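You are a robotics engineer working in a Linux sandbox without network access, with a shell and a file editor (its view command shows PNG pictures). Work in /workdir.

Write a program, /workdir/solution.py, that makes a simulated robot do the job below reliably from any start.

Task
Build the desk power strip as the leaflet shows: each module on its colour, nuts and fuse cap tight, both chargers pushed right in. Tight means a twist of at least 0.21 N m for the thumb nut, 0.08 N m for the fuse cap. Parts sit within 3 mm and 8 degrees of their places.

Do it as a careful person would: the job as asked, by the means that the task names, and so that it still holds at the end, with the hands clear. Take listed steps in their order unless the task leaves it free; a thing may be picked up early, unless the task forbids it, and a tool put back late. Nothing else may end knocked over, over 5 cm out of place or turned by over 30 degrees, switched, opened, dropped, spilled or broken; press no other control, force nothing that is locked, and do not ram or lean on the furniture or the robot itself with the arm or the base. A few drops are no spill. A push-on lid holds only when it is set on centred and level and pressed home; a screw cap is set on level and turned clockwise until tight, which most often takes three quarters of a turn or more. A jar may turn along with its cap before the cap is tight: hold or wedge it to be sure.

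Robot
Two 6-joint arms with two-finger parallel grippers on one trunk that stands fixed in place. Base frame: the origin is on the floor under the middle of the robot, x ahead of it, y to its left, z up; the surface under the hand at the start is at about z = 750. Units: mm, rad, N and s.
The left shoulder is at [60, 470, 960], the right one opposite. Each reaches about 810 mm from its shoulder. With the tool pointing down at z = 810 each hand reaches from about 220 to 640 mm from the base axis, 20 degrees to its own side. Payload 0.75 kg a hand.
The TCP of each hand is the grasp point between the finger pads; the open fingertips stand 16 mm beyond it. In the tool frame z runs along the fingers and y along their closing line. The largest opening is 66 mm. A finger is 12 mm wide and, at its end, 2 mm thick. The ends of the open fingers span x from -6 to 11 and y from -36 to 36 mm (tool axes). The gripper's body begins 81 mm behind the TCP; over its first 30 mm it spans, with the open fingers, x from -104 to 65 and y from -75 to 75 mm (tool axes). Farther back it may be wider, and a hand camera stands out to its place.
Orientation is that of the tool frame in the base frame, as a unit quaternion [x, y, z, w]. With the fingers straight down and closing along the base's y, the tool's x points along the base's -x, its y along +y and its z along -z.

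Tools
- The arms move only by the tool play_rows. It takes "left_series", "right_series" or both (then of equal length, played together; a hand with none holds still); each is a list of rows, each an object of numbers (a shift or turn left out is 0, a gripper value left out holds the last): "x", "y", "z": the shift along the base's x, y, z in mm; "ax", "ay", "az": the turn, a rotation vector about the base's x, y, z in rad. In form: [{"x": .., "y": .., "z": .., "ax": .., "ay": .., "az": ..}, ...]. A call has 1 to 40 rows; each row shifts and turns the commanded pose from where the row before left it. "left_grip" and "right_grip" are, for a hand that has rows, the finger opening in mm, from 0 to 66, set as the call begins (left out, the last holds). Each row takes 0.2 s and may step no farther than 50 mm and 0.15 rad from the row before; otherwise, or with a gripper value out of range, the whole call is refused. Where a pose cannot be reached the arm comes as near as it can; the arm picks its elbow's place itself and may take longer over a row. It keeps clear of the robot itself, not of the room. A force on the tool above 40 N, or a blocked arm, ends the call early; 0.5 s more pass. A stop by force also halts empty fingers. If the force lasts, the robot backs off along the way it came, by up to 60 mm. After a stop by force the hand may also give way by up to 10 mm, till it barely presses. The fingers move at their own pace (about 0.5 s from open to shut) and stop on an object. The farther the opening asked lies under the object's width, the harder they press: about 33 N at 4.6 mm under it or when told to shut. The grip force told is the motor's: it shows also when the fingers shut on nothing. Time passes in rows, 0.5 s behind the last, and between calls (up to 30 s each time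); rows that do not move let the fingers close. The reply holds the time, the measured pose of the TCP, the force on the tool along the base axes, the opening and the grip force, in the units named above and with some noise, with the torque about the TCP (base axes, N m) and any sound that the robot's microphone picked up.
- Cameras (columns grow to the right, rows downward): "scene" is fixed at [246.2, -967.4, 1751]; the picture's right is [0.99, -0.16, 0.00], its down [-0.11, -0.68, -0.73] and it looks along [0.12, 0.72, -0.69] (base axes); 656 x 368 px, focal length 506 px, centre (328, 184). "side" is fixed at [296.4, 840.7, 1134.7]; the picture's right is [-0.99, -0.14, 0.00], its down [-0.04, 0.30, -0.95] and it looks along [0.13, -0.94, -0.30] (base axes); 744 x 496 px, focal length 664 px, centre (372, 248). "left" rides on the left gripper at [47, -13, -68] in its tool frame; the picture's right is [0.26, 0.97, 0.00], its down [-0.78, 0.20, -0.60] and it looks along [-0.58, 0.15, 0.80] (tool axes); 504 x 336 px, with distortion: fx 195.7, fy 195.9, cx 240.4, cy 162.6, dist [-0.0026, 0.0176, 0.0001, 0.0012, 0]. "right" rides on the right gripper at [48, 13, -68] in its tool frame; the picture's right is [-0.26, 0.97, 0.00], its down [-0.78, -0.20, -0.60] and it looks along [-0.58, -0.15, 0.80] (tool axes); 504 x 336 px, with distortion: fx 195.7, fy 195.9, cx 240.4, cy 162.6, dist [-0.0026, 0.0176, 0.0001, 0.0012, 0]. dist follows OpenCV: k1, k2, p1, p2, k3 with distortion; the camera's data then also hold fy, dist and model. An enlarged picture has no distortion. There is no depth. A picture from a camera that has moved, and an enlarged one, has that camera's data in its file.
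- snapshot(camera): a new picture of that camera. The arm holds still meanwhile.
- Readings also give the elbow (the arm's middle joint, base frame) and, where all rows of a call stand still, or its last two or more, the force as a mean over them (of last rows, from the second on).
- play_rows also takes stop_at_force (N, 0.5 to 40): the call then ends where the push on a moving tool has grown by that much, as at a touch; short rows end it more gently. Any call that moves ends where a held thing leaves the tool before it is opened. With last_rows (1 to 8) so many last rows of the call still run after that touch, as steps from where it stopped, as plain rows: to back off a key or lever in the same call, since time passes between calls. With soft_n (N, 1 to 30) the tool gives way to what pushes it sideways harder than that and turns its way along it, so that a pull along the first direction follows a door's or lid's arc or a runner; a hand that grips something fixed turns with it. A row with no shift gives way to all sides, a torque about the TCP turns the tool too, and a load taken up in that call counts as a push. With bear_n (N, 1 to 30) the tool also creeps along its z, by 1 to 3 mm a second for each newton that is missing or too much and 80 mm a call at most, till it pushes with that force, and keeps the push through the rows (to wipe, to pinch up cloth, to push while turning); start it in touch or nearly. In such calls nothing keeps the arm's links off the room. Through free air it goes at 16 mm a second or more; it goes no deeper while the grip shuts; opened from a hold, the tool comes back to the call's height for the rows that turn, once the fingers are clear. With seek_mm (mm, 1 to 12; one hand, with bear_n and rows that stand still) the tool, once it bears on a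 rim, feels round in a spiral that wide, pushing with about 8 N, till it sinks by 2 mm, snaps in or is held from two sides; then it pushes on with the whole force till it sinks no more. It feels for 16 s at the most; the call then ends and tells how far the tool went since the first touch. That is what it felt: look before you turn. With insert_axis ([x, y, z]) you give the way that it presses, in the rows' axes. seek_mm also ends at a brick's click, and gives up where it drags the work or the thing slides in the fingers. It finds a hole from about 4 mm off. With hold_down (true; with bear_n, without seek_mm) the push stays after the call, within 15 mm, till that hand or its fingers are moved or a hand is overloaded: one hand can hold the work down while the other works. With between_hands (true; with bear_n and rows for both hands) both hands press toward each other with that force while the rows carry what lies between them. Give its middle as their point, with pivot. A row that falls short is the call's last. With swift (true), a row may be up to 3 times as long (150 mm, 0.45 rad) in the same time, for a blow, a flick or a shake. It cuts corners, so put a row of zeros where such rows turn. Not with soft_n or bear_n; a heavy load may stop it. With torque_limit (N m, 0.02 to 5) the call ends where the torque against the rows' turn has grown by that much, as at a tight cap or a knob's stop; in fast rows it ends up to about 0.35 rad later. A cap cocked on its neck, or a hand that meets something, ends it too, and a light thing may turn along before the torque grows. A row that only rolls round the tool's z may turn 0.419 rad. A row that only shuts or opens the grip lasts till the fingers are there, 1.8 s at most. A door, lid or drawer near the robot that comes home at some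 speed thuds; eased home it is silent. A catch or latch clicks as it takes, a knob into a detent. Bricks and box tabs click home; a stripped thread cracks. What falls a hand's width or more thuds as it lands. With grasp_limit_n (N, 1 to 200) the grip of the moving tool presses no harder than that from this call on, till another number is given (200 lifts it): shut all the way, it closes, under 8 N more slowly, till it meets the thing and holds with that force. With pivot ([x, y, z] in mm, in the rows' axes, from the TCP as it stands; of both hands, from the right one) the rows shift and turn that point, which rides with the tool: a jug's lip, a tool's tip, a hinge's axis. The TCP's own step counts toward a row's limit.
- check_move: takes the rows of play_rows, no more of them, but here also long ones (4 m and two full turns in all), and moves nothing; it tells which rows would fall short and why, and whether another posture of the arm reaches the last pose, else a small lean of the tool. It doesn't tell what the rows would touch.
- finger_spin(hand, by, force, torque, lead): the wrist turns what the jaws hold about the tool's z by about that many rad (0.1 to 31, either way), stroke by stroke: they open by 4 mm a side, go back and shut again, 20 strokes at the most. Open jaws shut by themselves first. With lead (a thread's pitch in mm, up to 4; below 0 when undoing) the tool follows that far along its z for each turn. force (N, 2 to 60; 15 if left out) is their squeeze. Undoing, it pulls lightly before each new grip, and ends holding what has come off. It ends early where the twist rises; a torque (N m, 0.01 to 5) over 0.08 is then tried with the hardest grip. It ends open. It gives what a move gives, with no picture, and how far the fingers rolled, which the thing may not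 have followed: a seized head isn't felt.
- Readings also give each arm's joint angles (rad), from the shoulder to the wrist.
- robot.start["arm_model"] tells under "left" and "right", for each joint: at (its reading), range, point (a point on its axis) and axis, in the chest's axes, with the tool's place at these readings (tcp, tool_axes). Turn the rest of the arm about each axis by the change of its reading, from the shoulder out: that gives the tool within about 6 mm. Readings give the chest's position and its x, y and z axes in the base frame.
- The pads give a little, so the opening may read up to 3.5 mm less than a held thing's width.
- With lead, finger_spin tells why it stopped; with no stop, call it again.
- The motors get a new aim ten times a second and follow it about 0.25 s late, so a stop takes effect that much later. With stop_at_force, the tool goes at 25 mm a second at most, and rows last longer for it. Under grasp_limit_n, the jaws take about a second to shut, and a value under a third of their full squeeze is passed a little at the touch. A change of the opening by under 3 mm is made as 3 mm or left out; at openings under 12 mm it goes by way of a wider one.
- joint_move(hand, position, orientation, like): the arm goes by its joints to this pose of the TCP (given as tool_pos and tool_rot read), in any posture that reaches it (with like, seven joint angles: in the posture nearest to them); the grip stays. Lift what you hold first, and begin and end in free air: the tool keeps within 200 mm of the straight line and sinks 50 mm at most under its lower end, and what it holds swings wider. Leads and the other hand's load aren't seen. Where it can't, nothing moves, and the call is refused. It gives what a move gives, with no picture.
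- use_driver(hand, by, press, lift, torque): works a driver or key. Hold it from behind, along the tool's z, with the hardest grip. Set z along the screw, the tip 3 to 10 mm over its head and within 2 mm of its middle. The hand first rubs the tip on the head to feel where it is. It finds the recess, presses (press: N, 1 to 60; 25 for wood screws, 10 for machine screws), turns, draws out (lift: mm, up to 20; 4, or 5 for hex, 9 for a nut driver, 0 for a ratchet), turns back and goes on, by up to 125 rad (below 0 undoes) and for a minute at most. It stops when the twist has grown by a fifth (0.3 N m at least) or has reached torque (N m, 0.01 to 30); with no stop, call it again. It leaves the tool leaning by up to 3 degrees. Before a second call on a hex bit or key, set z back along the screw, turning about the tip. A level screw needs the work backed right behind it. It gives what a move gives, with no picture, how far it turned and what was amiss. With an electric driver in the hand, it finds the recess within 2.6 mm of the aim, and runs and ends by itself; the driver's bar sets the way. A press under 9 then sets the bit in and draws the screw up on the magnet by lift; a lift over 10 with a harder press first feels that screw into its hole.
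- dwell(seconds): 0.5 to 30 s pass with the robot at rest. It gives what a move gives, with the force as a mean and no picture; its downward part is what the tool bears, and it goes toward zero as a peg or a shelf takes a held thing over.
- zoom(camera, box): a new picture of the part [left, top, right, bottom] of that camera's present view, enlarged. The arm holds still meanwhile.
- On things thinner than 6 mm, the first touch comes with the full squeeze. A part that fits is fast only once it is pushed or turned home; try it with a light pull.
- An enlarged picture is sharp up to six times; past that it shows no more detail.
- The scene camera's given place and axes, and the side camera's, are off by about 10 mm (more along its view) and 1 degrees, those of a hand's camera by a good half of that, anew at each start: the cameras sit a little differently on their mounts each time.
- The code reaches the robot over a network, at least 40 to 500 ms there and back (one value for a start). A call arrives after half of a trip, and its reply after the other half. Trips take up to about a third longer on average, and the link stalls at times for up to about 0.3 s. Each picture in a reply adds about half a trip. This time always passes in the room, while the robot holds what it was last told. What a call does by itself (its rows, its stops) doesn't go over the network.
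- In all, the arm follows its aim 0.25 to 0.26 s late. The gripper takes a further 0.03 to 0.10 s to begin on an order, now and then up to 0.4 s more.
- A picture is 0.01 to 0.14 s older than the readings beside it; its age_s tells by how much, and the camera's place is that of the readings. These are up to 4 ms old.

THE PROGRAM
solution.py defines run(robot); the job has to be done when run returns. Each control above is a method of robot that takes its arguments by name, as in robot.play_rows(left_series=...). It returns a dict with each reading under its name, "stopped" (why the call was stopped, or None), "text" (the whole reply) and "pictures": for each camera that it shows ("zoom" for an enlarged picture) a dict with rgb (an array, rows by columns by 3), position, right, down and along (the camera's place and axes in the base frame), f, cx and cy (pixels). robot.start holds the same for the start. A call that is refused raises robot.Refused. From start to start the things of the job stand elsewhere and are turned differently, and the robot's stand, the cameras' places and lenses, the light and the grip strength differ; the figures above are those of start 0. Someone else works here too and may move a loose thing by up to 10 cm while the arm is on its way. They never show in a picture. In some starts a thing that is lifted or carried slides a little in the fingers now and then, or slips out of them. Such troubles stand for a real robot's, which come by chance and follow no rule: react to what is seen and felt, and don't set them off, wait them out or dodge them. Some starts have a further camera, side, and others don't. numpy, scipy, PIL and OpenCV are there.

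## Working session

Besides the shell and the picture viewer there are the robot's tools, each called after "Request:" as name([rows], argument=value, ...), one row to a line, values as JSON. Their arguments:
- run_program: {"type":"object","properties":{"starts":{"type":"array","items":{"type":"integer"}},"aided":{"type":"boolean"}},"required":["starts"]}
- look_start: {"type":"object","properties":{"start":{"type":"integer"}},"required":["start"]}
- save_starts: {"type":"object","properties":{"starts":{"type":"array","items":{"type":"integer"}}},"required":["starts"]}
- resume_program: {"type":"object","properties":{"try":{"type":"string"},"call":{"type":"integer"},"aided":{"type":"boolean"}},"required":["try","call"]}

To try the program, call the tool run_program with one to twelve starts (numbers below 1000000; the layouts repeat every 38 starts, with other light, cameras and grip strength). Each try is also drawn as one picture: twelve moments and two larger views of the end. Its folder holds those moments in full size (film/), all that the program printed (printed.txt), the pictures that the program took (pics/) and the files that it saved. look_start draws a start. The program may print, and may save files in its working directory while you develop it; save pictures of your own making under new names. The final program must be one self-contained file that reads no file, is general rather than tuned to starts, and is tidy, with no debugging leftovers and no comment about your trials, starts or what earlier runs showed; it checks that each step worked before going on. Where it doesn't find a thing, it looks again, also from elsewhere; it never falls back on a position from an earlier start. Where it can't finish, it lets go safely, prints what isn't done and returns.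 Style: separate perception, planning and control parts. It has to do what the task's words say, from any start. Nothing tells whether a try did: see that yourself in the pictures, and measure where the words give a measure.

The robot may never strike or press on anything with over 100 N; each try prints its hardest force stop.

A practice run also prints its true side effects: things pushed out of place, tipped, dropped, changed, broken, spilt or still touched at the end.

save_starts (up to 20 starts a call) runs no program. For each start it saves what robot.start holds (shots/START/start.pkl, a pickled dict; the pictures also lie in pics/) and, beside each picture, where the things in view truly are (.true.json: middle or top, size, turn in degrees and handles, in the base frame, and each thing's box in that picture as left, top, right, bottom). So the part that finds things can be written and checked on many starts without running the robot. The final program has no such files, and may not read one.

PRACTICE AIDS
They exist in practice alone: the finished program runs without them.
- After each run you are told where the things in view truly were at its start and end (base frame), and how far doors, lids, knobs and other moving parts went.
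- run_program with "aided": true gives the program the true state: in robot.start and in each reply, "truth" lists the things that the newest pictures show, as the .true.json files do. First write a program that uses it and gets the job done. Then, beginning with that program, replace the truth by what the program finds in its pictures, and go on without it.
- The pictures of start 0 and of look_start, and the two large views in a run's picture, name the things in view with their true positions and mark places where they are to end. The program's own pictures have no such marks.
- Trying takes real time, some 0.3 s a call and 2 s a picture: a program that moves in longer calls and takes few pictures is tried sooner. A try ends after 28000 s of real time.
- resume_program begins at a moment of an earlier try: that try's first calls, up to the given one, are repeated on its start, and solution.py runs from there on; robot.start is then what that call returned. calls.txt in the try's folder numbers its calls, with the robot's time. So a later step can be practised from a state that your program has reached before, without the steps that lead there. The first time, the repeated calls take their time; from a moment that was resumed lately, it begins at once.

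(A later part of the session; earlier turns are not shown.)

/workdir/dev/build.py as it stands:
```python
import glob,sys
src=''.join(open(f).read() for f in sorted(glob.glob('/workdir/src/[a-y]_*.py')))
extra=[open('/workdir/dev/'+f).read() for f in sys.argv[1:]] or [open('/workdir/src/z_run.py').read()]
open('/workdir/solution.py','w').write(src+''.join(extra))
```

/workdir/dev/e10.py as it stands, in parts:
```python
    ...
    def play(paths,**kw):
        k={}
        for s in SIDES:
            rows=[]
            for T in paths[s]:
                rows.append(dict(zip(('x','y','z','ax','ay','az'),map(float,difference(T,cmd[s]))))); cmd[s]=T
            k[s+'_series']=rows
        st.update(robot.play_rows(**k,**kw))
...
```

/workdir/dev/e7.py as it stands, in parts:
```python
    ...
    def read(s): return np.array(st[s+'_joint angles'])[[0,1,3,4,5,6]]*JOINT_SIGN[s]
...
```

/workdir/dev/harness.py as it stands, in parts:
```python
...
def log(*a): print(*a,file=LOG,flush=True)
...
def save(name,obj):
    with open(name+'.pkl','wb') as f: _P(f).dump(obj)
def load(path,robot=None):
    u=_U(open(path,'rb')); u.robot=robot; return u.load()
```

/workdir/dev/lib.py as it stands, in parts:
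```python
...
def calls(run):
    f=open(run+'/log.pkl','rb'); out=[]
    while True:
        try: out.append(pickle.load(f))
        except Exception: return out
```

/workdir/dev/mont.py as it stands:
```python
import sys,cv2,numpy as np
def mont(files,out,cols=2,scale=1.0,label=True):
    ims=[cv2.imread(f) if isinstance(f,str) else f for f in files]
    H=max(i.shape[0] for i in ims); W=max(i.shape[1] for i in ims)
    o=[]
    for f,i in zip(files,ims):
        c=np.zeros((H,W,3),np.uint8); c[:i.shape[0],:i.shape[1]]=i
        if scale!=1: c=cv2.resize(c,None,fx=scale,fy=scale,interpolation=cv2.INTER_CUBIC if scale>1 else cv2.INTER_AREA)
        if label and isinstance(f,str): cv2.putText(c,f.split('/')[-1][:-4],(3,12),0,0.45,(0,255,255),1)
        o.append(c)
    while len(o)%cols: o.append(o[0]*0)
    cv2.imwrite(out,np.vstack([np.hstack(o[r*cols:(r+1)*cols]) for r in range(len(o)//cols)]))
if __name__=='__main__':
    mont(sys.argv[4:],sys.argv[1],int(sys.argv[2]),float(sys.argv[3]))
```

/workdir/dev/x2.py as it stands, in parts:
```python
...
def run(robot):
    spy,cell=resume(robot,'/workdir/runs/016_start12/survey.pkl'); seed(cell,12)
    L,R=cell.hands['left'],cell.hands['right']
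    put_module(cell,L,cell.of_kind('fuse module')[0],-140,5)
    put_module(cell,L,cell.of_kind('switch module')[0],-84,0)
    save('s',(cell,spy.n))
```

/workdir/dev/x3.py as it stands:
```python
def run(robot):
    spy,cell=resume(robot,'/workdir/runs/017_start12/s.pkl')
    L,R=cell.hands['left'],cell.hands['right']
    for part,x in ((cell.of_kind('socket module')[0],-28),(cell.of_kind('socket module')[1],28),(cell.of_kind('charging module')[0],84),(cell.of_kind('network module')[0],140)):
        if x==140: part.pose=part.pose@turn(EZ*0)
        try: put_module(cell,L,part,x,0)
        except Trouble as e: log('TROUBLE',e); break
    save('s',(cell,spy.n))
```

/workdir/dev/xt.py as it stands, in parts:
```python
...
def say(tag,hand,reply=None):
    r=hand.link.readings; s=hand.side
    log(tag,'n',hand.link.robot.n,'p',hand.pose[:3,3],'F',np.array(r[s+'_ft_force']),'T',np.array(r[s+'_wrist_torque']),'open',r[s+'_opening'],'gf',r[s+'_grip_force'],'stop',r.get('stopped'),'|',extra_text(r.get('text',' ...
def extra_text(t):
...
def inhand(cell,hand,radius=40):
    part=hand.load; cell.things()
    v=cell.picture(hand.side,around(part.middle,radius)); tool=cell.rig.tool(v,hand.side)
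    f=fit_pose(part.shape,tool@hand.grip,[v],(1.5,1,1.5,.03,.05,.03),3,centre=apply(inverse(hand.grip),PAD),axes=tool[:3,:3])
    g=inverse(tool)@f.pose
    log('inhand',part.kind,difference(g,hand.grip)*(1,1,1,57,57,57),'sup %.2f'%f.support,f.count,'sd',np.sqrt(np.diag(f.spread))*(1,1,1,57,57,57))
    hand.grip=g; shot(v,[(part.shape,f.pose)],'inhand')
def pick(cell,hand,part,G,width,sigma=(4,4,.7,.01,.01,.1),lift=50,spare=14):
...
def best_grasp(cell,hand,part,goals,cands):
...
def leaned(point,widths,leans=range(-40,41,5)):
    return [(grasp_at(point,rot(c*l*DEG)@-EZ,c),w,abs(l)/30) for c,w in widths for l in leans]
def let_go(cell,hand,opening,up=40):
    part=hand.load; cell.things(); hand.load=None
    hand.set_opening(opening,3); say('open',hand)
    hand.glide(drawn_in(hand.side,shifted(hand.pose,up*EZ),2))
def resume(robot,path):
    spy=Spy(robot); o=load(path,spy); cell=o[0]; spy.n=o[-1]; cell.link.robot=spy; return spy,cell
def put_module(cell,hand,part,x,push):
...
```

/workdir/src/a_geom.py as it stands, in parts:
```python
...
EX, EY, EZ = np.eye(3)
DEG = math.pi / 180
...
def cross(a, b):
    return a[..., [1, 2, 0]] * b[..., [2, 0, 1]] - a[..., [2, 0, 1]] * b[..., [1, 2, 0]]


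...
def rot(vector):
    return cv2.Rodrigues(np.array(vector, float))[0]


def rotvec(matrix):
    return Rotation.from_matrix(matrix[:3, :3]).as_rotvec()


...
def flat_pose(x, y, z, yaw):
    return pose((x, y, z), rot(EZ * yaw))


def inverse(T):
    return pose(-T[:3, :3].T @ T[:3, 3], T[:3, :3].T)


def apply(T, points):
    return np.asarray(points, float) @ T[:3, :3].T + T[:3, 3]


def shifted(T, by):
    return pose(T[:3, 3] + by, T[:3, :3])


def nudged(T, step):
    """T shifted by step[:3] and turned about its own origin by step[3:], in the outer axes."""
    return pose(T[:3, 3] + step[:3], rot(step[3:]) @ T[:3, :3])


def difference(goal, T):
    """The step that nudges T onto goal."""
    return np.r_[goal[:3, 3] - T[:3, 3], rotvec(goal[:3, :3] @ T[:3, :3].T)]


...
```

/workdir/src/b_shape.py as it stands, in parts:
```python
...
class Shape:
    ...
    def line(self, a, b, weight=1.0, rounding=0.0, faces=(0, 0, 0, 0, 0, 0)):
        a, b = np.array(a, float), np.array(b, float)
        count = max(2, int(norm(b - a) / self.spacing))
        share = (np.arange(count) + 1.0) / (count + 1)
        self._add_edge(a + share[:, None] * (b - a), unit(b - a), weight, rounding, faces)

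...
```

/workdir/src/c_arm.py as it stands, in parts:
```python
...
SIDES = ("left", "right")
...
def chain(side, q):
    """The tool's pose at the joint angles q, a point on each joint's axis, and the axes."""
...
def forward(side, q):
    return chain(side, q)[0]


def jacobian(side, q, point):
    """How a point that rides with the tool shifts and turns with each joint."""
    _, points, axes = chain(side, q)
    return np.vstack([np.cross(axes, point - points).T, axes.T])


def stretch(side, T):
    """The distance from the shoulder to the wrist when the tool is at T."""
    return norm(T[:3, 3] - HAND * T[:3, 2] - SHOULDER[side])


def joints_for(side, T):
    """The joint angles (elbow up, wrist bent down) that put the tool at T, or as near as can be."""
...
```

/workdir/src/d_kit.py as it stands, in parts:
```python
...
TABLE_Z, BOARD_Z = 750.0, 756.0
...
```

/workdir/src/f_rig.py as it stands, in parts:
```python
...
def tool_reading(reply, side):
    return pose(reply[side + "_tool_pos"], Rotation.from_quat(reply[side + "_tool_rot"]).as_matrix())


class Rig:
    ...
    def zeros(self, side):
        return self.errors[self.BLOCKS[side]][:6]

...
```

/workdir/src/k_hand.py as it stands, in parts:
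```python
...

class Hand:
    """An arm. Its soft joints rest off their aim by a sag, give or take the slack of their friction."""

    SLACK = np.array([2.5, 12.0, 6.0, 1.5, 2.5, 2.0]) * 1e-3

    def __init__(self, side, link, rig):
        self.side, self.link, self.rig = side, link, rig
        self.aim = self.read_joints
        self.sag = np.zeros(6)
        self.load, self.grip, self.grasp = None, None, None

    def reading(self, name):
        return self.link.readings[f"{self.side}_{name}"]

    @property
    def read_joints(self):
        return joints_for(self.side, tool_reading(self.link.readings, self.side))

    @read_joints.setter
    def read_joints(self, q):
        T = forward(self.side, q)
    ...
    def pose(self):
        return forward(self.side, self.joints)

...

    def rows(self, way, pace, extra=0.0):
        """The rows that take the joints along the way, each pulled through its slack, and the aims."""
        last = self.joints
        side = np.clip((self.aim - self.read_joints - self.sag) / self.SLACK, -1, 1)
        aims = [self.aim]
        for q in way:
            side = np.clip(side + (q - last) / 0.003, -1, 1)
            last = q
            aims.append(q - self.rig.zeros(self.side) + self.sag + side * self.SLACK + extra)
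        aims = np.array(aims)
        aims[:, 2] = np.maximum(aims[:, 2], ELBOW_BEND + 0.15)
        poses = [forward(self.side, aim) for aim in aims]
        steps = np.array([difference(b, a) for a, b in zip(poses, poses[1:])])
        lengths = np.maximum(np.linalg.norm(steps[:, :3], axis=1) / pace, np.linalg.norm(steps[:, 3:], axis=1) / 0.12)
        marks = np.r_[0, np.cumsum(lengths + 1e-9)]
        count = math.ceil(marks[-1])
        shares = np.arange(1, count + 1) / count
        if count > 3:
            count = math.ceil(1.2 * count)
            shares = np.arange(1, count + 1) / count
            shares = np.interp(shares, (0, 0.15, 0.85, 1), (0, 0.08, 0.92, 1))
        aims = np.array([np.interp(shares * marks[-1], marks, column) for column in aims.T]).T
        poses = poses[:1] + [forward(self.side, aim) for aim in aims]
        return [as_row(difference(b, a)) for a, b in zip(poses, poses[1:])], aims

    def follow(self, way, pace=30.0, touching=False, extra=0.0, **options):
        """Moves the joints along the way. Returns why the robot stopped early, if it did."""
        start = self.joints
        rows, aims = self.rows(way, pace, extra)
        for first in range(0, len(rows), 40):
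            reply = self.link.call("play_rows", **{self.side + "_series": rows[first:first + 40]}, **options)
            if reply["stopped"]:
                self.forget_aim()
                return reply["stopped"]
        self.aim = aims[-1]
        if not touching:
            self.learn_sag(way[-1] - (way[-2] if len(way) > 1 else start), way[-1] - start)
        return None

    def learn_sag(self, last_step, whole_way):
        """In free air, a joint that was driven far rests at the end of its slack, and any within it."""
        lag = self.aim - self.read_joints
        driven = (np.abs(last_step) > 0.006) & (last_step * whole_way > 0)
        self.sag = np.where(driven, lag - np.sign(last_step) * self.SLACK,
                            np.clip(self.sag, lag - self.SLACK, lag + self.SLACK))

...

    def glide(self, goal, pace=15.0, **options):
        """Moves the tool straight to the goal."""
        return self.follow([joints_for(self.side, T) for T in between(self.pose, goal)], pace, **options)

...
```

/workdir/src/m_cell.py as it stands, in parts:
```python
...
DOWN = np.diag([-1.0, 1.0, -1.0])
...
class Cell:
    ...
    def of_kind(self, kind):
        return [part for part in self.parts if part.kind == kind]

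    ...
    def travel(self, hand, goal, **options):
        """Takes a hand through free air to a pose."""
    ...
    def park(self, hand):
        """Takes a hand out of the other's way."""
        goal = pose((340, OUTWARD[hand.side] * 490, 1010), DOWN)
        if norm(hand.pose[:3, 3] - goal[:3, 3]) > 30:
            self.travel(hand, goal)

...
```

```bash
cd /workdir/runs/018_start12; cut -c1-150 dev.txt | grep -v "^above\|^open\|^at\|^lifted"
```

```text
== socket module left w 38 lean 0.0
fit socket module moved [ 2.03 -0.12  1.63 -0.29 -0.2  -0.47] sup 0.84 320
  err [ 2.58 -0.2   1.91 -0.02 -0.53 -0.08]
shut n 93 p [500.3  404.28 794.64] F [-6.3  0.3  5.4] T [0.14 0.32 0.01] open 37.2 gf 32.8 stop None | 
inhand socket module [-0.27 -1.39  0.06 -0.16 -0.58  0.02] sup 0.79 265 sd [0.13 0.12 0.14 0.24 0.25 0.23]
inhand socket module [ 0.71 -0.38  4.88  0.83  2.66  0.24] sup 0.78 268 sd [0.13 0.13 0.15 0.23 0.28 0.22]
housing [ 1.09 -0.24 -0.82 -0.09  0.    0.04] 0.9474725969208917 118
h28 n 99 p [450.07  69.07 833.83] F [ 15.5 -16.3  -3.3] T [ 0.29  0.15 -0.05] open 37.2 gf 32.8 stop None | 
   part [-0.9   2.33 22.52  0.52  0.13  0.11]
h21 n 100 p [451.44  66.79 833.97] F [ 7.5 -9.  -1.3] T [0.34 0.18 0.02] open 37.2 gf 33.2 stop None | 
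   part [ 0.53 -0.59 22.65 -0.36  0.05  0.05]
h10 n 101 p [452.08  67.31 830.51] F [-4.   3.3  9.6] T [-0.05  0.3  -0.03] open 37.2 gf 32.7 stop None | 
   part [ 1.36 -0.25 19.19 -0.6  -0.21 -0.25]
h0 n 102 p [450.72  68.1  815.05] F [-3.9  2.9  3. ] T [ 0.16  0.13 -0.01] open 37.2 gf 32.7 stop None | 
   part [ 0.01  0.78  3.74 -0.27 -0.22 -0.2 ]
inhand socket module [-0.38  0.2   0.35 -0.27 -0.35 -0.12] sup 0.64 268 sd [0.13 0.15 0.17 0.28 0.35 0.29]
   part [-0.51 -0.22  3.41 -0.57 -0.51 -0.12]
fit socket module moved [ 0.58 -0.09 -1.62 -0.51 -0.15  0.05] sup 0.81 272
   final [ 0.07 -0.31  1.79 -1.08 -0.67 -0.07]
== socket module left w 38 lean 9.999999999999972
fit socket module moved [ 0.86  1.1   0.81 -0.34 -0.17 -0.47] sup 0.82 320
  err [ 0.34 -1.08  0.82 -0.16 -0.05 -0.33]
shut n 112 p [254.19 129.48 795.11] F [ 1.3 -3.   6.7] T [0.37 0.15 0.08] open 37.2 gf 33.1 stop None | 
inhand socket module [ 0.29  0.19 -0.05  0.08 -0.84  0.17] sup 0.76 266 sd [0.13 0.13 0.14 0.23 0.27 0.27]
inhand socket module [ 0.15 -0.31 -0.15  0.55  0.32  0.04] sup 0.76 266 sd [0.12 0.14 0.14 0.23 0.29 0.27]
housing [ 1.09 -1.4  -0.76  0.03 -0.01  0.06] 0.8463843548847582 133
h28 n 118 p [450.57   8.57 836.06] F [ 1.3 -1.   3.5] T [0.14 0.3  0.01] open 37.2 gf 33.7 stop None | 
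   part [ 1.2  -0.95 28.45 -0.38  0.17 -0.16]
h21 n 119 p [449.68  10.04 827.37] F [-0.3  1.8  5.3] T [ 0.14  0.32 -0.07] open 37.2 gf 33.0 stop None | 
   part [ 0.36  0.91 19.77  0.19  0.09 -0.04]
h10 n 120 p [449.34  10.74 814.64] F [ 2.2 -1.8  4.5] T [ 0.23  0.3  -0.06] open 37.2 gf 33.1 stop None | 
   part [ 0.14  1.72  7.04  0.35 -0.08  0.01]
h0 n 121 p [449.79  10.46 809.76] F [ 4.9 -2.9 11.9] T [ 0.13  0.47 -0.16] open 37.2 gf 33.3 stop None | 
   part [ 0.72  1.33  2.17  0.2  -0.27 -0.27]
inhand socket module [-0.52  0.4   0.55 -0.47 -0.39 -0.05] sup 0.64 267 sd [0.13 0.16 0.17 0.29 0.36 0.36]
   part [ 0.71  0.4   2.06 -0.25 -0.83 -0.22]
fit socket module moved [-0.13 -0.57 -0.86 -0.85  0.46  0.26] sup 0.75 273
   final [ 0.58 -0.18  1.21 -1.1  -0.37  0.05]
TROUBLE no grasp
```

```bash
cd /workdir/dev; cat > t8.py <<'E'
from lib import *
run=sys.argv[1]; side=sys.argv[2]; a,b=int(sys.argv[3]),int(sys.argv[4])
last=None
for c in calls('/workdir/runs/'+run):
    if side+'_tool_pos' not in c: continue
    T=tool_reading(c,side); q=joints_for(side,T)
    if a<=c['n']<=b:
        rows=c['call'][1].get(side+'_series',[])
        d=np.array([[r.get(k,0) for k in('x','y','z','ax','ay','az')] for r in rows]).sum(0) if rows else np.zeros(6)
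        print(c['n'],len(rows),'cmd',d*(1,1,1,57,57,57),'got',difference(T,last)*(1,1,1,57,57,57) if last is not None else 0,'stretch %.0f'%stretch(side,T),'q',q)
    last=T
E
python3 t8.py 018_start12 left 89 121
```

```text
89 12 cmd [ 42.57 283.66 -20.96  -0.66   0.24  52.17] got [ 47.1  279.4    0.4   -0.58  -2.29  52.1 ] stretch 452 q [-0.15  0.47  1.65  0.03  1.05  0.54]
91 3 cmd [  0.12  -0.38 -34.49  -0.46   0.64  -0.7 ] got [ -1.4   -1.3  -35.5   -0.25   0.34  -0.82] stretch 447 q [-0.16  0.53  1.68  0.02  0.96  0.56]
92 2 cmd [  1.68   0.87 -14.05  -0.22   0.27   0.27] got [ -0.8    1.1  -15.8   -0.18   0.8    0.37] stretch 447 q [-0.15  0.57  1.68  0.02  0.94  0.56]
93 3 cmd [0. 0. 0. 0. 0. 0.] got [ 0.3  -0.1  -0.1  -0.11  0.04  0.  ] stretch 447 q [-0.15  0.57  1.68  0.02  0.94  0.56]
94 6 cmd [ 2.22  0.12 60.87 -0.03 -1.08  0.32] got [-0.9   0.1  46.5  -0.09  0.4   0.01] stretch 453 q [-0.15  0.48  1.65  0.01  1.06  0.56]
96 18 cmd [ -52.81 -335.     -2.78    1.54    2.23  -51.26] got [ -46.5  -335.     11.2     0.97    0.83  -50.87] stretch 574 q [-0.81  0.89  0.85  0.03  1.46  0.8 ]
99 3 cmd [ 4.12  0.4  -0.32 -4.26 -1.78 -0.22] got [  0.8    3.5  -19.    -2.68  -0.83  -0.16] stretch 561 q [-0.8   0.86  0.97  0.01  1.33  0.81]
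100 2 cmd [ 0.1  -1.29 -8.4  -0.06  0.33 -0.14] got [ 1.3  -2.3   0.   -0.89 -0.06 -0.08] stretch 561 q [-0.8   0.86  0.97  0.    1.32  0.82]
101 3 cmd [ -2.17   0.52 -17.49   0.73   0.33  -0.13] got [ 0.6   0.5  -3.5  -0.25 -0.24 -0.32] stretch 559 q [-0.8   0.86  0.99  0.    1.3   0.83]
102 2 cmd [ -0.44  -0.51 -10.    -0.01   0.01  -0.11] got [ -1.4    0.8  -15.4    0.32  -0.01  -0.  ] stretch 557 q [-0.8   0.88  1.01  0.    1.26  0.82]
104 3 cmd [0. 0. 0. 0. 0. 0.] got [ 0.   0.  -0.3  0.   0.   0. ] stretch 557 q [-0.8   0.88  1.01  0.    1.26  0.82]
105 6 cmd [ 2.82 -1.82 60.31 -1.51 -1.46  0.  ] got [ 0.3  -0.4  41.2  -0.08 -0.08 -0.  ] stretch 562 q [-0.8   0.83  0.96  0.    1.36  0.82]
107 1 cmd [0. 0. 0. 0. 0. 0.] got [ 0.2  -0.3   1.1  -0.08 -0.08 -0.  ] stretch 562 q [-0.8   0.83  0.96  0.    1.36  0.82]
108 8 cmd [-197.69   60.65  -24.63   -9.6    -2.22   32.9 ] got [-194.6    58.8   -10.4    -9.04   -4.02   33.09] stretch 365 q [-1.07  0.24  2.04  0.06  0.7  -0.07]
110 5 cmd [ -0.87   6.22 -45.38   1.85   1.72   0.04] got [ -0.5    3.9  -37.     0.89   1.06  -0.22] stretch 360 q [-1.06  0.33  2.07  0.05  0.61 -0.05]
111 2 cmd [ -1.55  -1.18 -14.26  -0.23   0.09   0.08] got [ -1.    -0.3  -14.7   -0.12   0.08   0.5 ] stretch 358 q [-1.06  0.36  2.07  0.05  0.56 -0.07]
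112 3 cmd [0. 0. 0. 0. 0. 0.] got [-0.1   0.   -0.3  -0.04  0.16 -0.01] stretch 358 q [-1.06  0.36  2.07  0.04  0.56 -0.06]
113 6 cmd [ 2.98 -5.05 61.58 -1.38 -0.8   0.1 ] got [-0.4   0.2  50.7   0.06  0.1  -0.1 ] stretch 365 q [-1.06  0.24  2.04  0.03  0.72 -0.05]
115 14 cmd [ 193.15 -114.25   -3.97    2.25    2.85  -32.75] got [ 194.   -115.9    -1.2     1.13    2.67  -32.25] stretch 584 q [-0.83  0.97  0.73 -0.09  1.38  0.78]
118 3 cmd [ -0.45  -3.68 -13.34  -0.24  -1.16  -0.66] got [ 2.   -5.6  -9.3  -0.92 -1.24 -0.81] stretch 584 q [-0.84  0.98  0.74 -0.09  1.33  0.8 ]
119 2 cmd [ -1.74   1.17 -10.44   0.59   0.01   0.11] got [-0.9   1.5  -8.6   0.57 -0.09  0.09] stretch 582 q [-0.84  0.99  0.76 -0.08  1.31  0.79]
120 3 cmd [ -0.99  -0.53 -11.96  -0.08   0.09  -0.08] got [ -0.4    0.7  -12.7    0.16  -0.16   0.01] stretch 580 q [-0.84  1.    0.78 -0.08  1.28  0.79]
121 2 cmd [-0.4  -0.26 -9.98 -0.09  0.08 -0.2 ] got [ 0.4  -0.3  -4.9  -0.16 -0.18 -0.31] stretch 579 q [-0.84  1.    0.79 -0.08  1.26  0.8 ]
```

```bash
cd /workdir/dev; cat plot.py; cat > t9.py <<'E'
from lib import *
from plot import *
def torques(side,q):
    T,P,A=chain(side,q)
    masses=[((P[1]+P[2])/2,0.8),((P[2]+P[3])/2,0.7),(T[:3,3]-120*T[:3,2],1.0)]
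    t=np.zeros(6)
    for j in range(6):
        for k,(p,m) in enumerate(masses):
            if (j<=1) or (j==2 and k>=1) or k==2: t[j]+=A[j]@np.cross((p-P[j])/1000,[0,0,-9.81*m])
    return t
def track(runs,s):
    st=pickle.load(open(f'/workdir/shots/{s}/start.pkl','rb')); out=[]
    cmd={k:tool_reading(st,k) for k in SIDES}; last={k:joints_for(k,cmd[k]) for k in SIDES}
    for r in runs:
        for c in calls('/workdir/runs/'+r):
            for k in SIDES:
                rows=c['call'][1].get(k+'_series')
                if not rows: continue
                for w in rows: cmd[k]=nudged(cmd[k],np.array([w.get(a,0) for a in('x','y','z','ax','ay','az')]))
                q=joints_for(k,tool_reading(c,k)); a=joints_for(k,cmd[k])
                out.append((k=='left',q,a-q,q-last[k],torques(k,q),abs(c[k+'_ft_force'][2]))); last[k]=q
    return out
D={12:track(['016_start12','017_start12','018_start12'],12),16:track(['016_start16'],16),5:track(['016_start5'],5),37:track(['016_start37'],37)}
im=np.full((900,1500,3),255,np.uint8)
for j in range(6):
    x0,y0=(j%3)*500,(j//3)*450
    R=[(10,40),(11,60),(6,40),(1.2,30),(1.2,30),(.1,30)][j]
    cv2.line(im,(x0,y0+225),(x0+490,y0+225),(0,0,0)); cv2.putText(im,f'q{j+1} lag +-{R[1]} mrad, torque +-{R[0]}',(x0+5,y0+15),0,.5,(0,0,0))
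    for v in range(-R[1],R[1],10): cv2.line(im,(x0,int(y0+225-v/R[1]*220)),(x0+490,int(y0+225-v/R[1]*220)),(220,220,220))
    for n,(s,d) in enumerate(D.items()):
        for left,q,lag,mv,t,f in d:
            if abs(mv[j])>0.008 and f<11:
                x=t[j]/R[0] if j not in(0,5) else q[j]/3
                p=(int(x0+250+x*240) if j not in (1,2) else int(x0+x*490),int(y0+225-lag[j]*1e3/R[1]*220))
                cv2.drawMarker(im,p,(0,0,255) if mv[j]>0 else (255,0,0),[0,1,3,4][n],6)
cv2.imwrite('m.png',im)
E
python3 t9.py
```

```text
import cv2,numpy as np
COL=[(200,0,0),(0,0,220),(0,150,0),(180,0,180),(0,140,200),(90,90,90)]
def plot(series,title='',w=500,h=260,x=None):
    im=np.full((h,w,3),255,np.uint8); lo=min(np.nanmin(s) for s in series); hi=max(np.nanmax(s) for s in series); hi+=1e-9
    st=10**np.floor(np.log10((hi-lo)/3)); st*=5 if (hi-lo)/st>18 else 2 if (hi-lo)/st>8 else 1
    Y=lambda v:int(h-8-(v-lo)/(hi-lo)*(h-24))
    for v in np.arange(np.ceil(lo/st)*st,hi,st): cv2.line(im,(30,Y(v)),(w,Y(v)),(225,225,225)); cv2.putText(im,'%g'%round(v,6),(0,Y(v)+4),0,0.35,(0,0,0))
    for s,c in zip(series,COL*3):
        xs=np.linspace(32,w-4,len(s)) if x is None else 32+(np.array(x)-min(x))/(max(x)-min(x))*(w-36)
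        cv2.polylines(im,[np.array([(int(a),Y(v)) for a,v in zip(xs,s)])],False,c,1,cv2.LINE_AA)
    cv2.putText(im,title,(35,12),0,0.45,(0,0,0)); return im
```

View /workdir/dev/m.png

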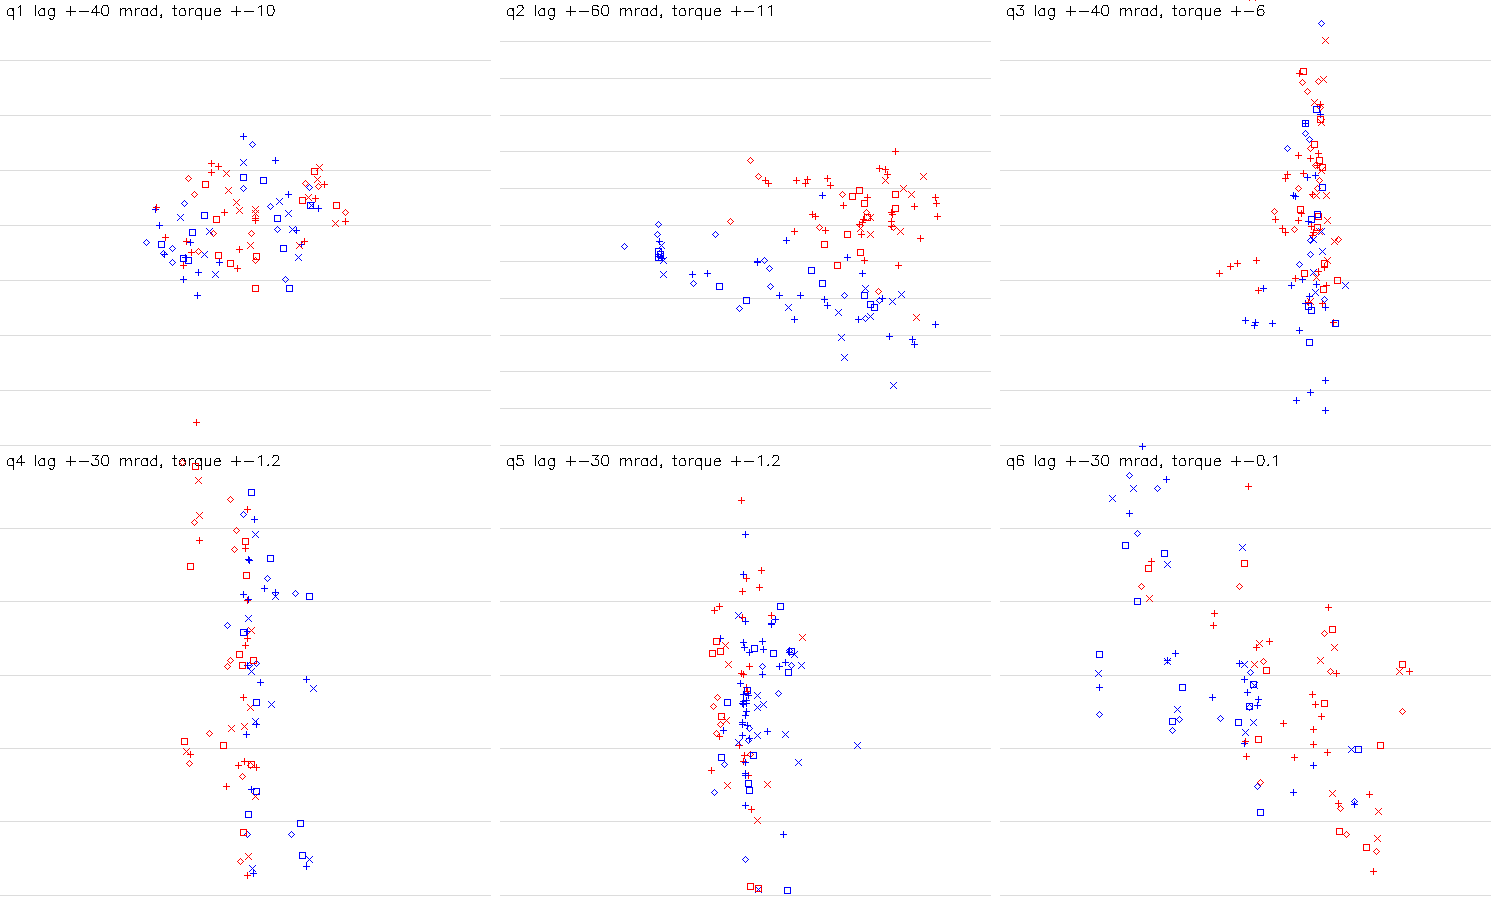

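```bash
cd /workdir/dev; cat > t10.py <<'E'
from lib import *
from scipy.optimize import least_squares
src=open('t9.py').read(); exec(src[src.index('def torques'):src.index('def track')])
def track(runs,s,k):
    st=pickle.load(open(f'/workdir/shots/{s}/start.pkl','rb')); out=[]
    T0=cmd=tool_reading(st,k); last=joints_for(k,cmd)
    for r in runs:
        for c in calls('/workdir/runs/'+r):
            rows=c['call'][1].get(k+'_series')
            if not rows: continue
            for w in rows: cmd=nudged(cmd,np.array([w.get(a,0) for a in('x','y','z','ax','ay','az')]))
            q=joints_for(k,tool_reading(c,k))
            if abs(c[k+'_ft_force'][2])<11: out.append((cmd,q,q-last,torques(k,q)))
            last=q
    return T0,out
ALL=[]
for runs,s in ((['016_start12','017_start12','018_start12'],12),(['016_start16'],16),(['016_start5'],5),(['016_start37'],37)):
  for k in SIDES:
    T0,d=track(runs,s,k)
    def lags(x): return np.array([joints_for(k,pose(c[:3,3]+x[:3],c[:3,:3]@rot(x[3:6]*1e-3)))-q for c,q,m,t in d])*1e3
    S=np.array([np.clip(m/0.01,-1,1) for c,q,m,t in d]); Tq=np.array([t for c,q,m,t in d])
    def res(x): return np.r_[((lags(x)-S*(2.5,12,6,1.5,2.5,2)-Tq*np.r_[0,x[6],x[7],0,0,0])/(2,6,8,6,6,6)).ravel(),x[6:]/3]
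    o=least_squares(res,np.zeros(8),loss='soft_l1')
    print(s,k,len(d),'off',o.x,'to down',rotvec(T0[:3,:3].T@DOWN)*1e3,'T0',T0[:3,3],'rms',(lags(o.x)-S*(2.5,12,6,1.5,2.5,2)).std(0),'before',(lags(o.x*0)-S*(2.5,12,6,1.5,2.5,2)).std(0))
    ALL+=[(s,q,l,m,t) for (c,q,m,t),l in zip(d,lags(o.x))]
im=np.full((900,1500,3),255,np.uint8)
for j in range(6):
    x0,y0=(j%3)*500,(j//3)*450
    R=[(10,40),(11,60),(6,40),(1.2,30),(1.2,30),(.1,30)][j]
    cv2.line(im,(x0,y0+225),(x0+490,y0+225),(0,0,0)); cv2.putText(im,f'q{j+1} lag +-{R[1]} mrad, torque +-{R[0]}',(x0+5,y0+15),0,.5,(0,0,0))
    for v in range(-R[1],R[1],10): cv2.line(im,(x0,int(y0+225-v/R[1]*220)),(x0+490,int(y0+225-v/R[1]*220)),(220,220,220))
    for s,q,lag,mv,t in ALL:
            if abs(mv[j])>0.008:
                x=t[j]/R[0] if j==1 else q[j]/3
                p=(int(x0+250+x*240) if j not in (1,2,4) else int(x0+x*490),int(y0+225-lag[j]/R[1]*220))
                cv2.drawMarker(im,p,(0,0,255) if mv[j]>0 else (255,0,0),{12:0,16:1,5:3,37:4}[s],6)
cv2.imwrite('m.png',cv2.resize(im,None,fx=.8,fy=.8,interpolation=cv2.INTER_AREA))
E
python3 t10.py
```

```text
12 left 65 off [  1.45  -0.27   5.73   3.22 -19.25  -1.05  -2.31  -1.88] to down [  4. -14.  -2.] T0 [ 395.2  421.5 1024.3] rms [2.66 8.2  6.16 3.08 4.63 3.66] before [ 5.3  10.1   9.62 11.17  8.76  9.35]
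12 right 10 off [ -1.75  -1.55  10.22 -18.38  -8.78   0.37  -3.17  -0.6 ] to down [-14.  -6.   4.] T0 [ 287.   -32.8 1060.1] rms [1.14 6.14 2.63 3.26 3.76 2.48] before [ 7.01  9.03 19.22 14.9  23.22 13.94]
16 left 11 off [ -0.22  -0.47   4.93   3.29 -11.92   0.61  -2.62  -1.61] to down [  6. -10.  -2.] T0 [ 349.9  347.1 1060.8] rms [1.62 6.79 4.34 4.51 3.81 3.69] before [ 3.93  7.99  8.02 14.36  8.84 12.08]
16 right 11 off [ -0.22  -0.    11.11 -17.89 -11.73   3.17  -2.66  -1.31] to down [-14.  -8.   6.] T0 [ 349.4  -45.7 1010.1] rms [1.03 4.02 5.82 3.45 4.55 2.99] before [ 5.47 12.84 24.93 28.91 25.42 28.29]
5 left 11 off [ -0.32  -1.01   8.4   14.7  -10.12   0.86  -2.4   -1.39] to down [ 12. -10.  -4.] T0 [329.9 123.7 998.7] rms [1.86 7.39 6.16 4.14 3.44 2.72] before [ 4.76 10.19 13.9  14.23 18.78 12.14]
5 right 10 off [ -0.04   0.12   7.82 -15.43 -11.89   1.44  -2.36  -1.72] to down [-12. -10.   4.] T0 [ 326.9 -132.  1020.8] rms [1.94 6.36 2.56 3.33 3.62 3.48] before [ 7.01  7.66 10.63 16.58 18.58 14.96]
37 left 11 off [-0.93  0.68  5.58 12.16 -9.05 -0.54 -2.43 -1.5 ] to down [12. -8. -2.] T0 [ 290.2  203.2 1101.7] rms [1.97 6.22 2.78 3.52 2.32 3.01] before [ 5.66  7.88 11.45 12.33 15.05  9.52]
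37 right 10 off [ -0.09   0.51   8.09 -16.63 -11.69   1.99  -2.44  -1.39] to down [-14. -10.   6.] T0 [ 339.   -95.7 1019.7] rms [1.48 4.89 3.7  3.82 4.35 4.04] before [ 6.84  7.77 14.04 15.98 19.8  12.98]
```

View /workdir/dev/m.png

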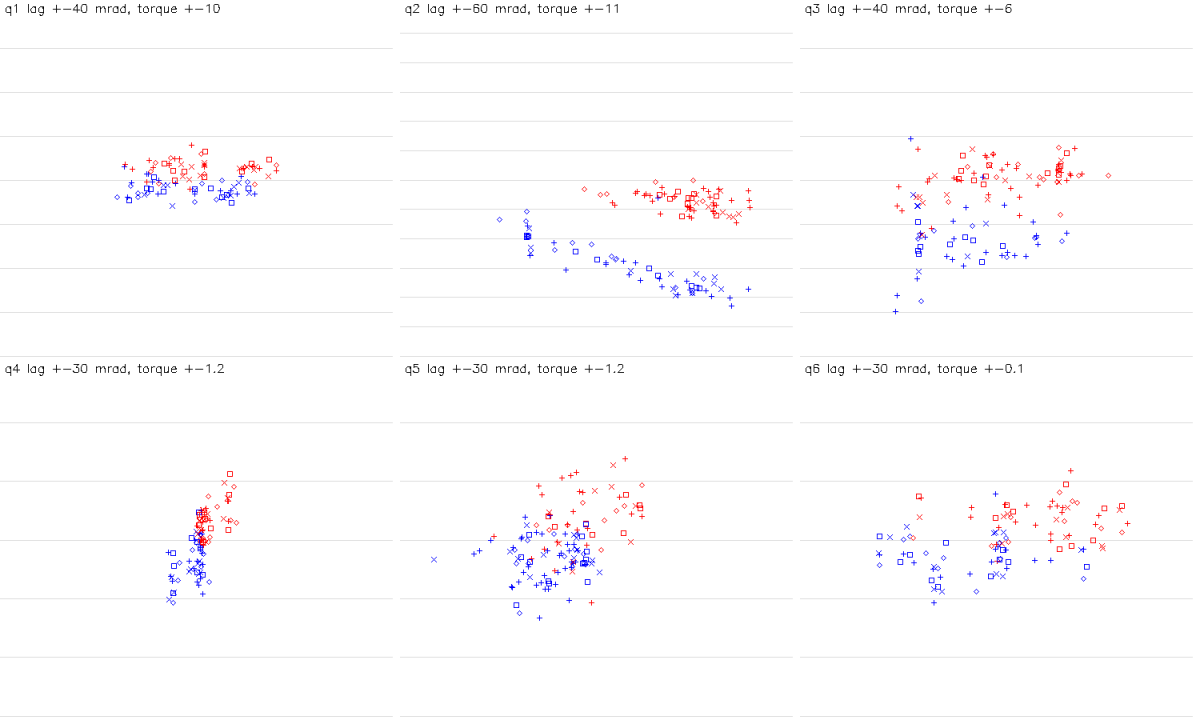

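```bash
cd /workdir/dev; cat > t11.py <<'E'
from lib import *
from scipy.optimize import least_squares
src=open('t10.py').read(); exec(src[src.index('src=open'):src.index('ALL=[]')])
def levers(side,q):
    T,P,A=chain(side,q)
    return np.array([[A[j]@np.cross((p-P[j])/1000,-EZ) for p in (P[2],P[3],T[:3,3])] for j in range(6)])
sets=[]
for runs,s in ((['016_start12','017_start12','018_start12'],12),(['016_start16'],16),(['016_start5'],5),(['016_start37'],37)):
  for k in SIDES:
    T0,d=track(runs,s,k)
    R0=T0[:3,:3].T@DOWN
    base=np.array([joints_for(k,pose(c[:3,3],c[:3,:3]@R0))-q for c,q,m,t in d])*1e3
    J=np.array([np.linalg.inv(jacobian(k,q,forward(k,q)[:3,3]))[:,:3] for c,q,m,t in d])*1e3
    S=np.array([np.where(abs(m)>0.01,np.sign(m),0) for c,q,m,t in d]); Tq=np.array([t for c,q,m,t in d])
    W=np.array([np.where(abs(m)>0.01,1,0.1)*(stretch(k,c)<585) for c,q,m,t in d])
    sets.append((s,k,base,J,S,Tq,W,T0))
def model(x,S,Tq): return -x[:6]*Tq+S*(x[6:12]+x[12:18]*abs(Tq))
def res(x,raw=False):
    r=[]
    for n,(s,k,base,J,S,Tq,W,T0) in enumerate(sets):
        e=base+J@x[18+3*n:21+3*n]-model(x,S,Tq); r.append(e[W.min(1)>0] if raw else (e*W/(1.5,2.5,3,3,3,3)).ravel())
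    return r if raw else np.r_[np.concatenate(r),x[:6]/10,x[12:18]/3]
o=least_squares(res,np.zeros(18+3*len(sets)),loss='soft_l1'); x=o.x
print('sag',x[:6],'f0',x[6:12],'mu',x[12:18])
for n,(e,(s,k,base,J,S,Tq,W,T0)) in enumerate(zip(res(x,True),sets)):
    q=joints_for(k,T0); off=x[18+3*n:21+3*n]
    print(s,k,'off',off,'rms',e.std(0),'init lag',(joints_for(k,pose(T0[:3,3]+off,DOWN))-q)*1e3,'tau',torques(k,q)[1:3])
E
python3 t11.py
```

```text
sag [ 0.    2.69  1.08 16.83  4.03  0.  ] f0 [2.72 3.73 9.41 1.46 1.75 2.88] mu [ 0.    1.32 -0.8   2.12  1.97 -0.  ]
12 left off [0.44 0.09 4.85] rms [3.47 9.03 5.6  3.87 4.45 4.27] init lag [ 1.59 -9.9  -5.05 -1.96  0.52 -0.17] tau [4.84 3.93]
12 right off [-1.1  -2.2   9.17] rms [1.4  4.33 5.37 4.51 6.86 3.63] init lag [ -0.54 -17.61  -1.75   1.19   4.17   3.75] tau [8.06 3.84]
16 left off [-0.51 -0.61  4.7 ] rms [2.12 5.57 4.   3.84 3.93 4.73] init lag [-1.38 -8.45 -6.81 -1.62  3.7  -3.37] tau [4.32 3.96]
16 right off [ 0.07 -0.8   9.82] rms [1.3  4.06 8.62 6.16 7.33 6.11] init lag [ -1.5  -13.5   -9.74   1.33   7.17   4.67] tau [8.44 3.93]
5 left off [-0.05 -0.23  8.54] rms [2.06 3.37 5.08 3.57 4.83 2.9 ] init lag [ -0.63 -13.28  -9.1    0.48   6.76  -4.68] tau [6.9  3.94]
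5 right off [-0.32 -0.66  7.39] rms [2.02 4.63 3.63 4.19 5.7  3.25] init lag [ -0.19 -14.67  -3.61  -0.38   2.67   3.82] tau [6.72 3.96]
37 left off [-0.98  0.94  5.43] rms [2.1  4.08 2.52 3.89 2.49 2.93] init lag [  0.66 -11.67  -4.46  -1.8    1.82  -1.6 ] tau [5.12 3.92]
37 right off [ 0.03 -0.29  7.78] rms [2.3  2.28 3.14 3.35 4.95 3.94] init lag [ -0.6  -13.72  -4.62   0.4    1.14   5.41] tau [7.47 3.96]
```

```bash
cd /workdir; python3 - <<'E'
s=open('src/c_arm.py').read()
s=s.replace('''def stretch(side, T):''','''def weight_torques(side, q):
    """What the arm's own weight asks of each joint, in N m."""
    T, points, axes = chain(side, q)
    links = ((points[1:3].mean(0), 8.0, 2), (points[2:4].mean(0), 7.0, 3), (apply(T, -120 * EZ), 10.0, 6))
    return sum((np.arange(6) < borne_by) * cross(axes, centre - points)[:, 2] * weight / -1000
               for centre, weight, borne_by in links)


def stretch(side, T):''')
open('src/c_arm.py','w').write(s)
s=open('src/k_hand.py').read()
a=s.index('class Hand:'); b=s.index('    def reading(')
s=s[:a]+'''class Hand:
    """An arm. Its soft joints rest off their aim by a sag, give or take the slack of their friction."""

    SAG = np.array([0.0, -2.7, -1.1, -12.0, -4.0, 0.0]) * 1e-3
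    SLACK = np.array([2.4, 3.5, 6.0, 1.5, 1.7, 2.4]) * 1e-3
    LOADED_SLACK = np.array([0.0, 1.25, 0.0, 2.0, 2.0, 0.0]) * 1e-3

    def __init__(self, side, link, rig):
        self.side, self.link, self.rig = side, link, rig
        self.load, self.grip, self.grasp = None, None, None
        self.forget_aim()

'''+s[b:]
a=s.index('    def rows('); b=s.index('        aims = np.array(aims)\n')
s=s[:a]+'''    def play(self, q):
        """The sag and the slack of the joints at these angles."""
        torques = weight_torques(self.side, q)
        return self.SAG * torques, self.SLACK + self.LOADED_SLACK * np.abs(torques)

    def rows(self, way, pace, extra=0.0):
        """The rows that take the joints along the way, each pulled through its slack, and the aims."""
        last = self.joints
        sag, slack = self.play(last)
        side = np.clip((self.aim - self.read_joints - sag) / slack, -1, 1)
        aims = [self.aim]
        for q in way:
            side = np.clip(side + (q - last) / 0.003, -1, 1)
            last = q
            sag, slack = self.play(q)
            aims.append(q - self.rig.zeros(self.side) + sag + side * slack + extra)
'''+s[b:]
a=s.index('    def learn_sag('); b=s.index('    def glide(')
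s=s[:a]+'''    def correct_aim(self, last_step, whole_way):
        """In free air, a joint that was driven far rests at the end of its slack, and any within it."""
        sag, slack = self.play(self.joints)
        middle = self.read_joints + sag
        driven = (np.abs(last_step) > 0.006) & (last_step * whole_way > 0)
        self.aim = np.where(driven, middle + np.sign(last_step) * slack,
                            np.clip(self.aim, middle - slack, middle + slack))

    def forget_aim(self):
        """After the robot has moved by itself, its aim is taken to lie where the arm rests."""
        self.aim = self.read_joints + self.play(self.joints)[0]

'''+s[b:]
s=s.replace('self.learn_sag(','self.correct_aim(')
open('src/k_hand.py','w').write(s)
E
cat > dev/x3.py <<'E'
def across(cell,part,x):
    L,R=cell.hands['left'],cell.hands['right']
    spots=[flat_pose(300,-60,BOARD_Z,a*DEG) for a in (0,90,180,270)]
    G,w,goal=best_grasp(cell,L,part,spots,leaned((0,0,27),[(EX,35),(-EX,35),(EY,38),(-EY,38)]))
    pick(cell,L,part,G,w,sigma=(4,4,2,.15,.15,.1) if part.kind[0]=='n' else (4,4,.7,.01,.01,.1))
    cell.travel(L,shifted(goal,30*EZ)@inverse(L.grip)); inhand(cell,L)
    for h in (12,0): L.glide(shifted(goal,h*EZ)@inverse(L.grip),6,touching=h<5); log('   part',difference(L.pose@L.grip,goal)*(1,1,1,57,57,57))
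    let_go(cell,L,w+10); part.pose=goal; cell.park(L)
    put_module(cell,R,part,x,0); cell.park(R)
def run(robot):
    spy,cell=resume(robot,'/workdir/runs/018_start12/s.pkl')
    for h in cell.hands.values(): h.forget_aim()
    try:
        across(cell,cell.of_kind('charging module')[0],84)
        across(cell,cell.of_kind('network module')[0],140)
    except Trouble as e: log('TROUBLE',e)
    save('s',(cell,spy.n))
E
python3 dev/build.py harness.py xt.py x3.py; tail -1 runs/018_start12/calls.txt
```

```text
125 204.1 s zoom
```

Request:
resume_program(try="018_start12", call=125)

```text
start 12: the program ran to its end; ended at 278 s after 44 calls; force stops 0; side effects: none; picture: runs/019_start12/film.png
truly, at the start (base frame, mm): strip housing middle [444.0, 45.0, 788.0], turned -91.0 degrees; fuse module middle [436.0, 319.0, 780.0], turned -45.0 degrees; switch module middle [256.0, -2.0, 774.0], turned -40.0 degrees; socket module middle [493.0, 408.0, 773.0], turned 141.0 degrees; socket module middle [248.0, 130.0, 773.0], turned 123.0 degrees; charging module middle [526.0, 305.0, 773.0], turned 43.0 degrees; network module middle [419.0, 448.0, 772.0], turned -20.0 degrees; cover frame middle [538.0, 39.0, 762.0], turned -91.0 degrees; fuse middle [412.0, -228.0, 772.0], turned -91.0 degrees; thumb nut middle [263.0, 203.0, 764.0], turned 120.0 degrees; phone charger middle [497.0, -230.0, 785.0], turned -91.0 degrees; thumb nut middle [384.0, -24.0, 764.0], turned -91.0 degrees; phone charger middle [495.0, -305.0, 785.0], turned -91.0 degrees; fuse cap middle [409.0, -320.0, 769.0], turned 129.0 degrees; green parts board middle [408.0, 42.0, 761.0], turned -91.0 degrees
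truly, at the end (base frame, mm): strip housing middle [444.0, 45.0, 788.0], turned -91.0 degrees; fuse module middle [448.0, 181.0, 794.0], turned -91.0 degrees; switch module middle [446.0, 125.0, 788.0], turned -92.0 degrees; socket module middle [444.0, 69.0, 787.0], turned 89.0 degrees; socket module middle [443.0, 13.0, 787.0], turned 89.0 degrees; charging module middle [442.0, -43.0, 787.0], turned 89.0 degrees; network module middle [431.0, 536.0, 767.0], turned 4.0 degrees; cover frame middle [539.0, 39.0, 762.0], turned -91.0 degrees; fuse middle [412.0, -228.0, 772.0], turned -91.0 degrees; thumb nut middle [264.0, 203.0, 764.0], turned 120.0 degrees; phone charger middle [497.0, -230.0, 785.0], turned -91.0 degrees; thumb nut middle [384.0, -24.0, 764.0], turned -91.0 degrees; phone charger middle [495.0, -305.0, 785.0], turned -91.0 degrees; fuse cap middle [412.0, -317.0, 769.0], turned 59.0 degrees; cloth middle [521.0, -685.0, 752.0], its own corners [[391.0, -490.0, 751.0], [440.0, -504.0, 751.0], [745.0, -710.0, 751.0], [731.0, -628.0, 751.0]], 54% lying open; green parts board middle [409.0, 42.0, 761.0], turned -91.0 degrees
```

```bash
cd /workdir/runs/019_start12; cut -c1-150 dev.txt | grep -v "^above\|^open\|^at\|^lifted\|^h[0-9]"
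```

```text
fit charging module moved [ 1.65 -0.05  1.04  0.13  0.   -0.09] sup 0.84 299
  err [ 2.51 -0.94  1.41 -0.27 -0.31  0.19]
shut n 131 p [532.94 302.1  793.52] F [-0.6 -0.1  7.5] T [-0.11  0.4   0.08] open 33.8 gf 32.8 stop None | 
inhand charging module [ 0.11 -0.27  0.32 -0.3   0.41 -0.29] sup 0.77 207 sd [0.13 0.12 0.14 0.22 0.24 0.21]
inhand charging module [-0.08  0.02 -0.02 -0.11 -0.13  0.06] sup 0.79 204 sd [0.13 0.12 0.15 0.25 0.2  0.21]
   part [ 1.09 -2.56 14.59 -0.66 -0.39  0.26]
   part [-0.7  -0.3   0.92 -0.2  -0.06  0.18]
== charging module right w 38 lean 0.0
fit charging module moved [-0.54 -0.33 -0.78  0.01 -0.35 -0.31] sup 0.79 289
  err [-1.17 -0.02  0.32 -0.08 -0.04  0.03]
shut n 146 p [300.   -56.93 793.59] F [0.5 0.4 6.1] T [-0.03  0.13 -0.1 ] open 36.9 gf 32.8 stop None | 
inhand charging module [-0.12 -1.04  0.01  0.08 -0.55  0.32] sup 0.78 215 sd [0.12 0.13 0.15 0.24 0.23 0.24]
inhand charging module [ 0.14  0.16 -0.16 -0.32 -0.   -0.25] sup 0.76 215 sd [0.12 0.13 0.14 0.23 0.25 0.24]
housing [ 1.6  -0.47  0.13  0.01 -0.06  0.08] 0.8312038147346665 159
   part [-0.35  1.1  27.77  0.18  0.17 -0.16]
   part [ 0.45 -1.55 18.03 -0.26 -0.21 -0.05]
   part [-0.64 -0.53  9.45 -0.31  0.19  0.26]
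   part [-0.12  0.06  1.05 -0.23  0.26  0.24]
inhand charging module [-0.36  0.2   0.24 -0.34 -0.28 -0.06] sup 0.67 215 sd [0.12 0.14 0.15 0.27 0.29 0.3 ]
   part [-0.07  0.25  0.77  0.05  0.56  0.32]
fit charging module moved [-0.73 -0.41  0.47 -0.59  1.95 -0.42] sup 0.71 219
   final [-0.79 -0.16  1.24 -0.54  2.52 -0.1 ]
fit network module moved [ 2.07 -2.71  0.77 -5.33 -1.54  0.  ] sup 0.46 329
  err [-0.46  0.21 -0.15  0.21 -0.03 -0.07]
shut n 166 p [428.84 446.13 793.64] F [0.6 0.5 6.6] T [-0.18  0.28  0.04] open 40.6 gf 33.1 stop None | 
inhand network module [ 0.01  0.02 -0.19  4.54 -0.53 -0.45] sup 0.85 272 sd [0.13 0.12 0.14 0.2  0.21 0.19]
TROUBLE the left hand was stopped on its way: stopped in row 4 (left hand): the held thing left the tool; the commanded pose is now the measured one
```

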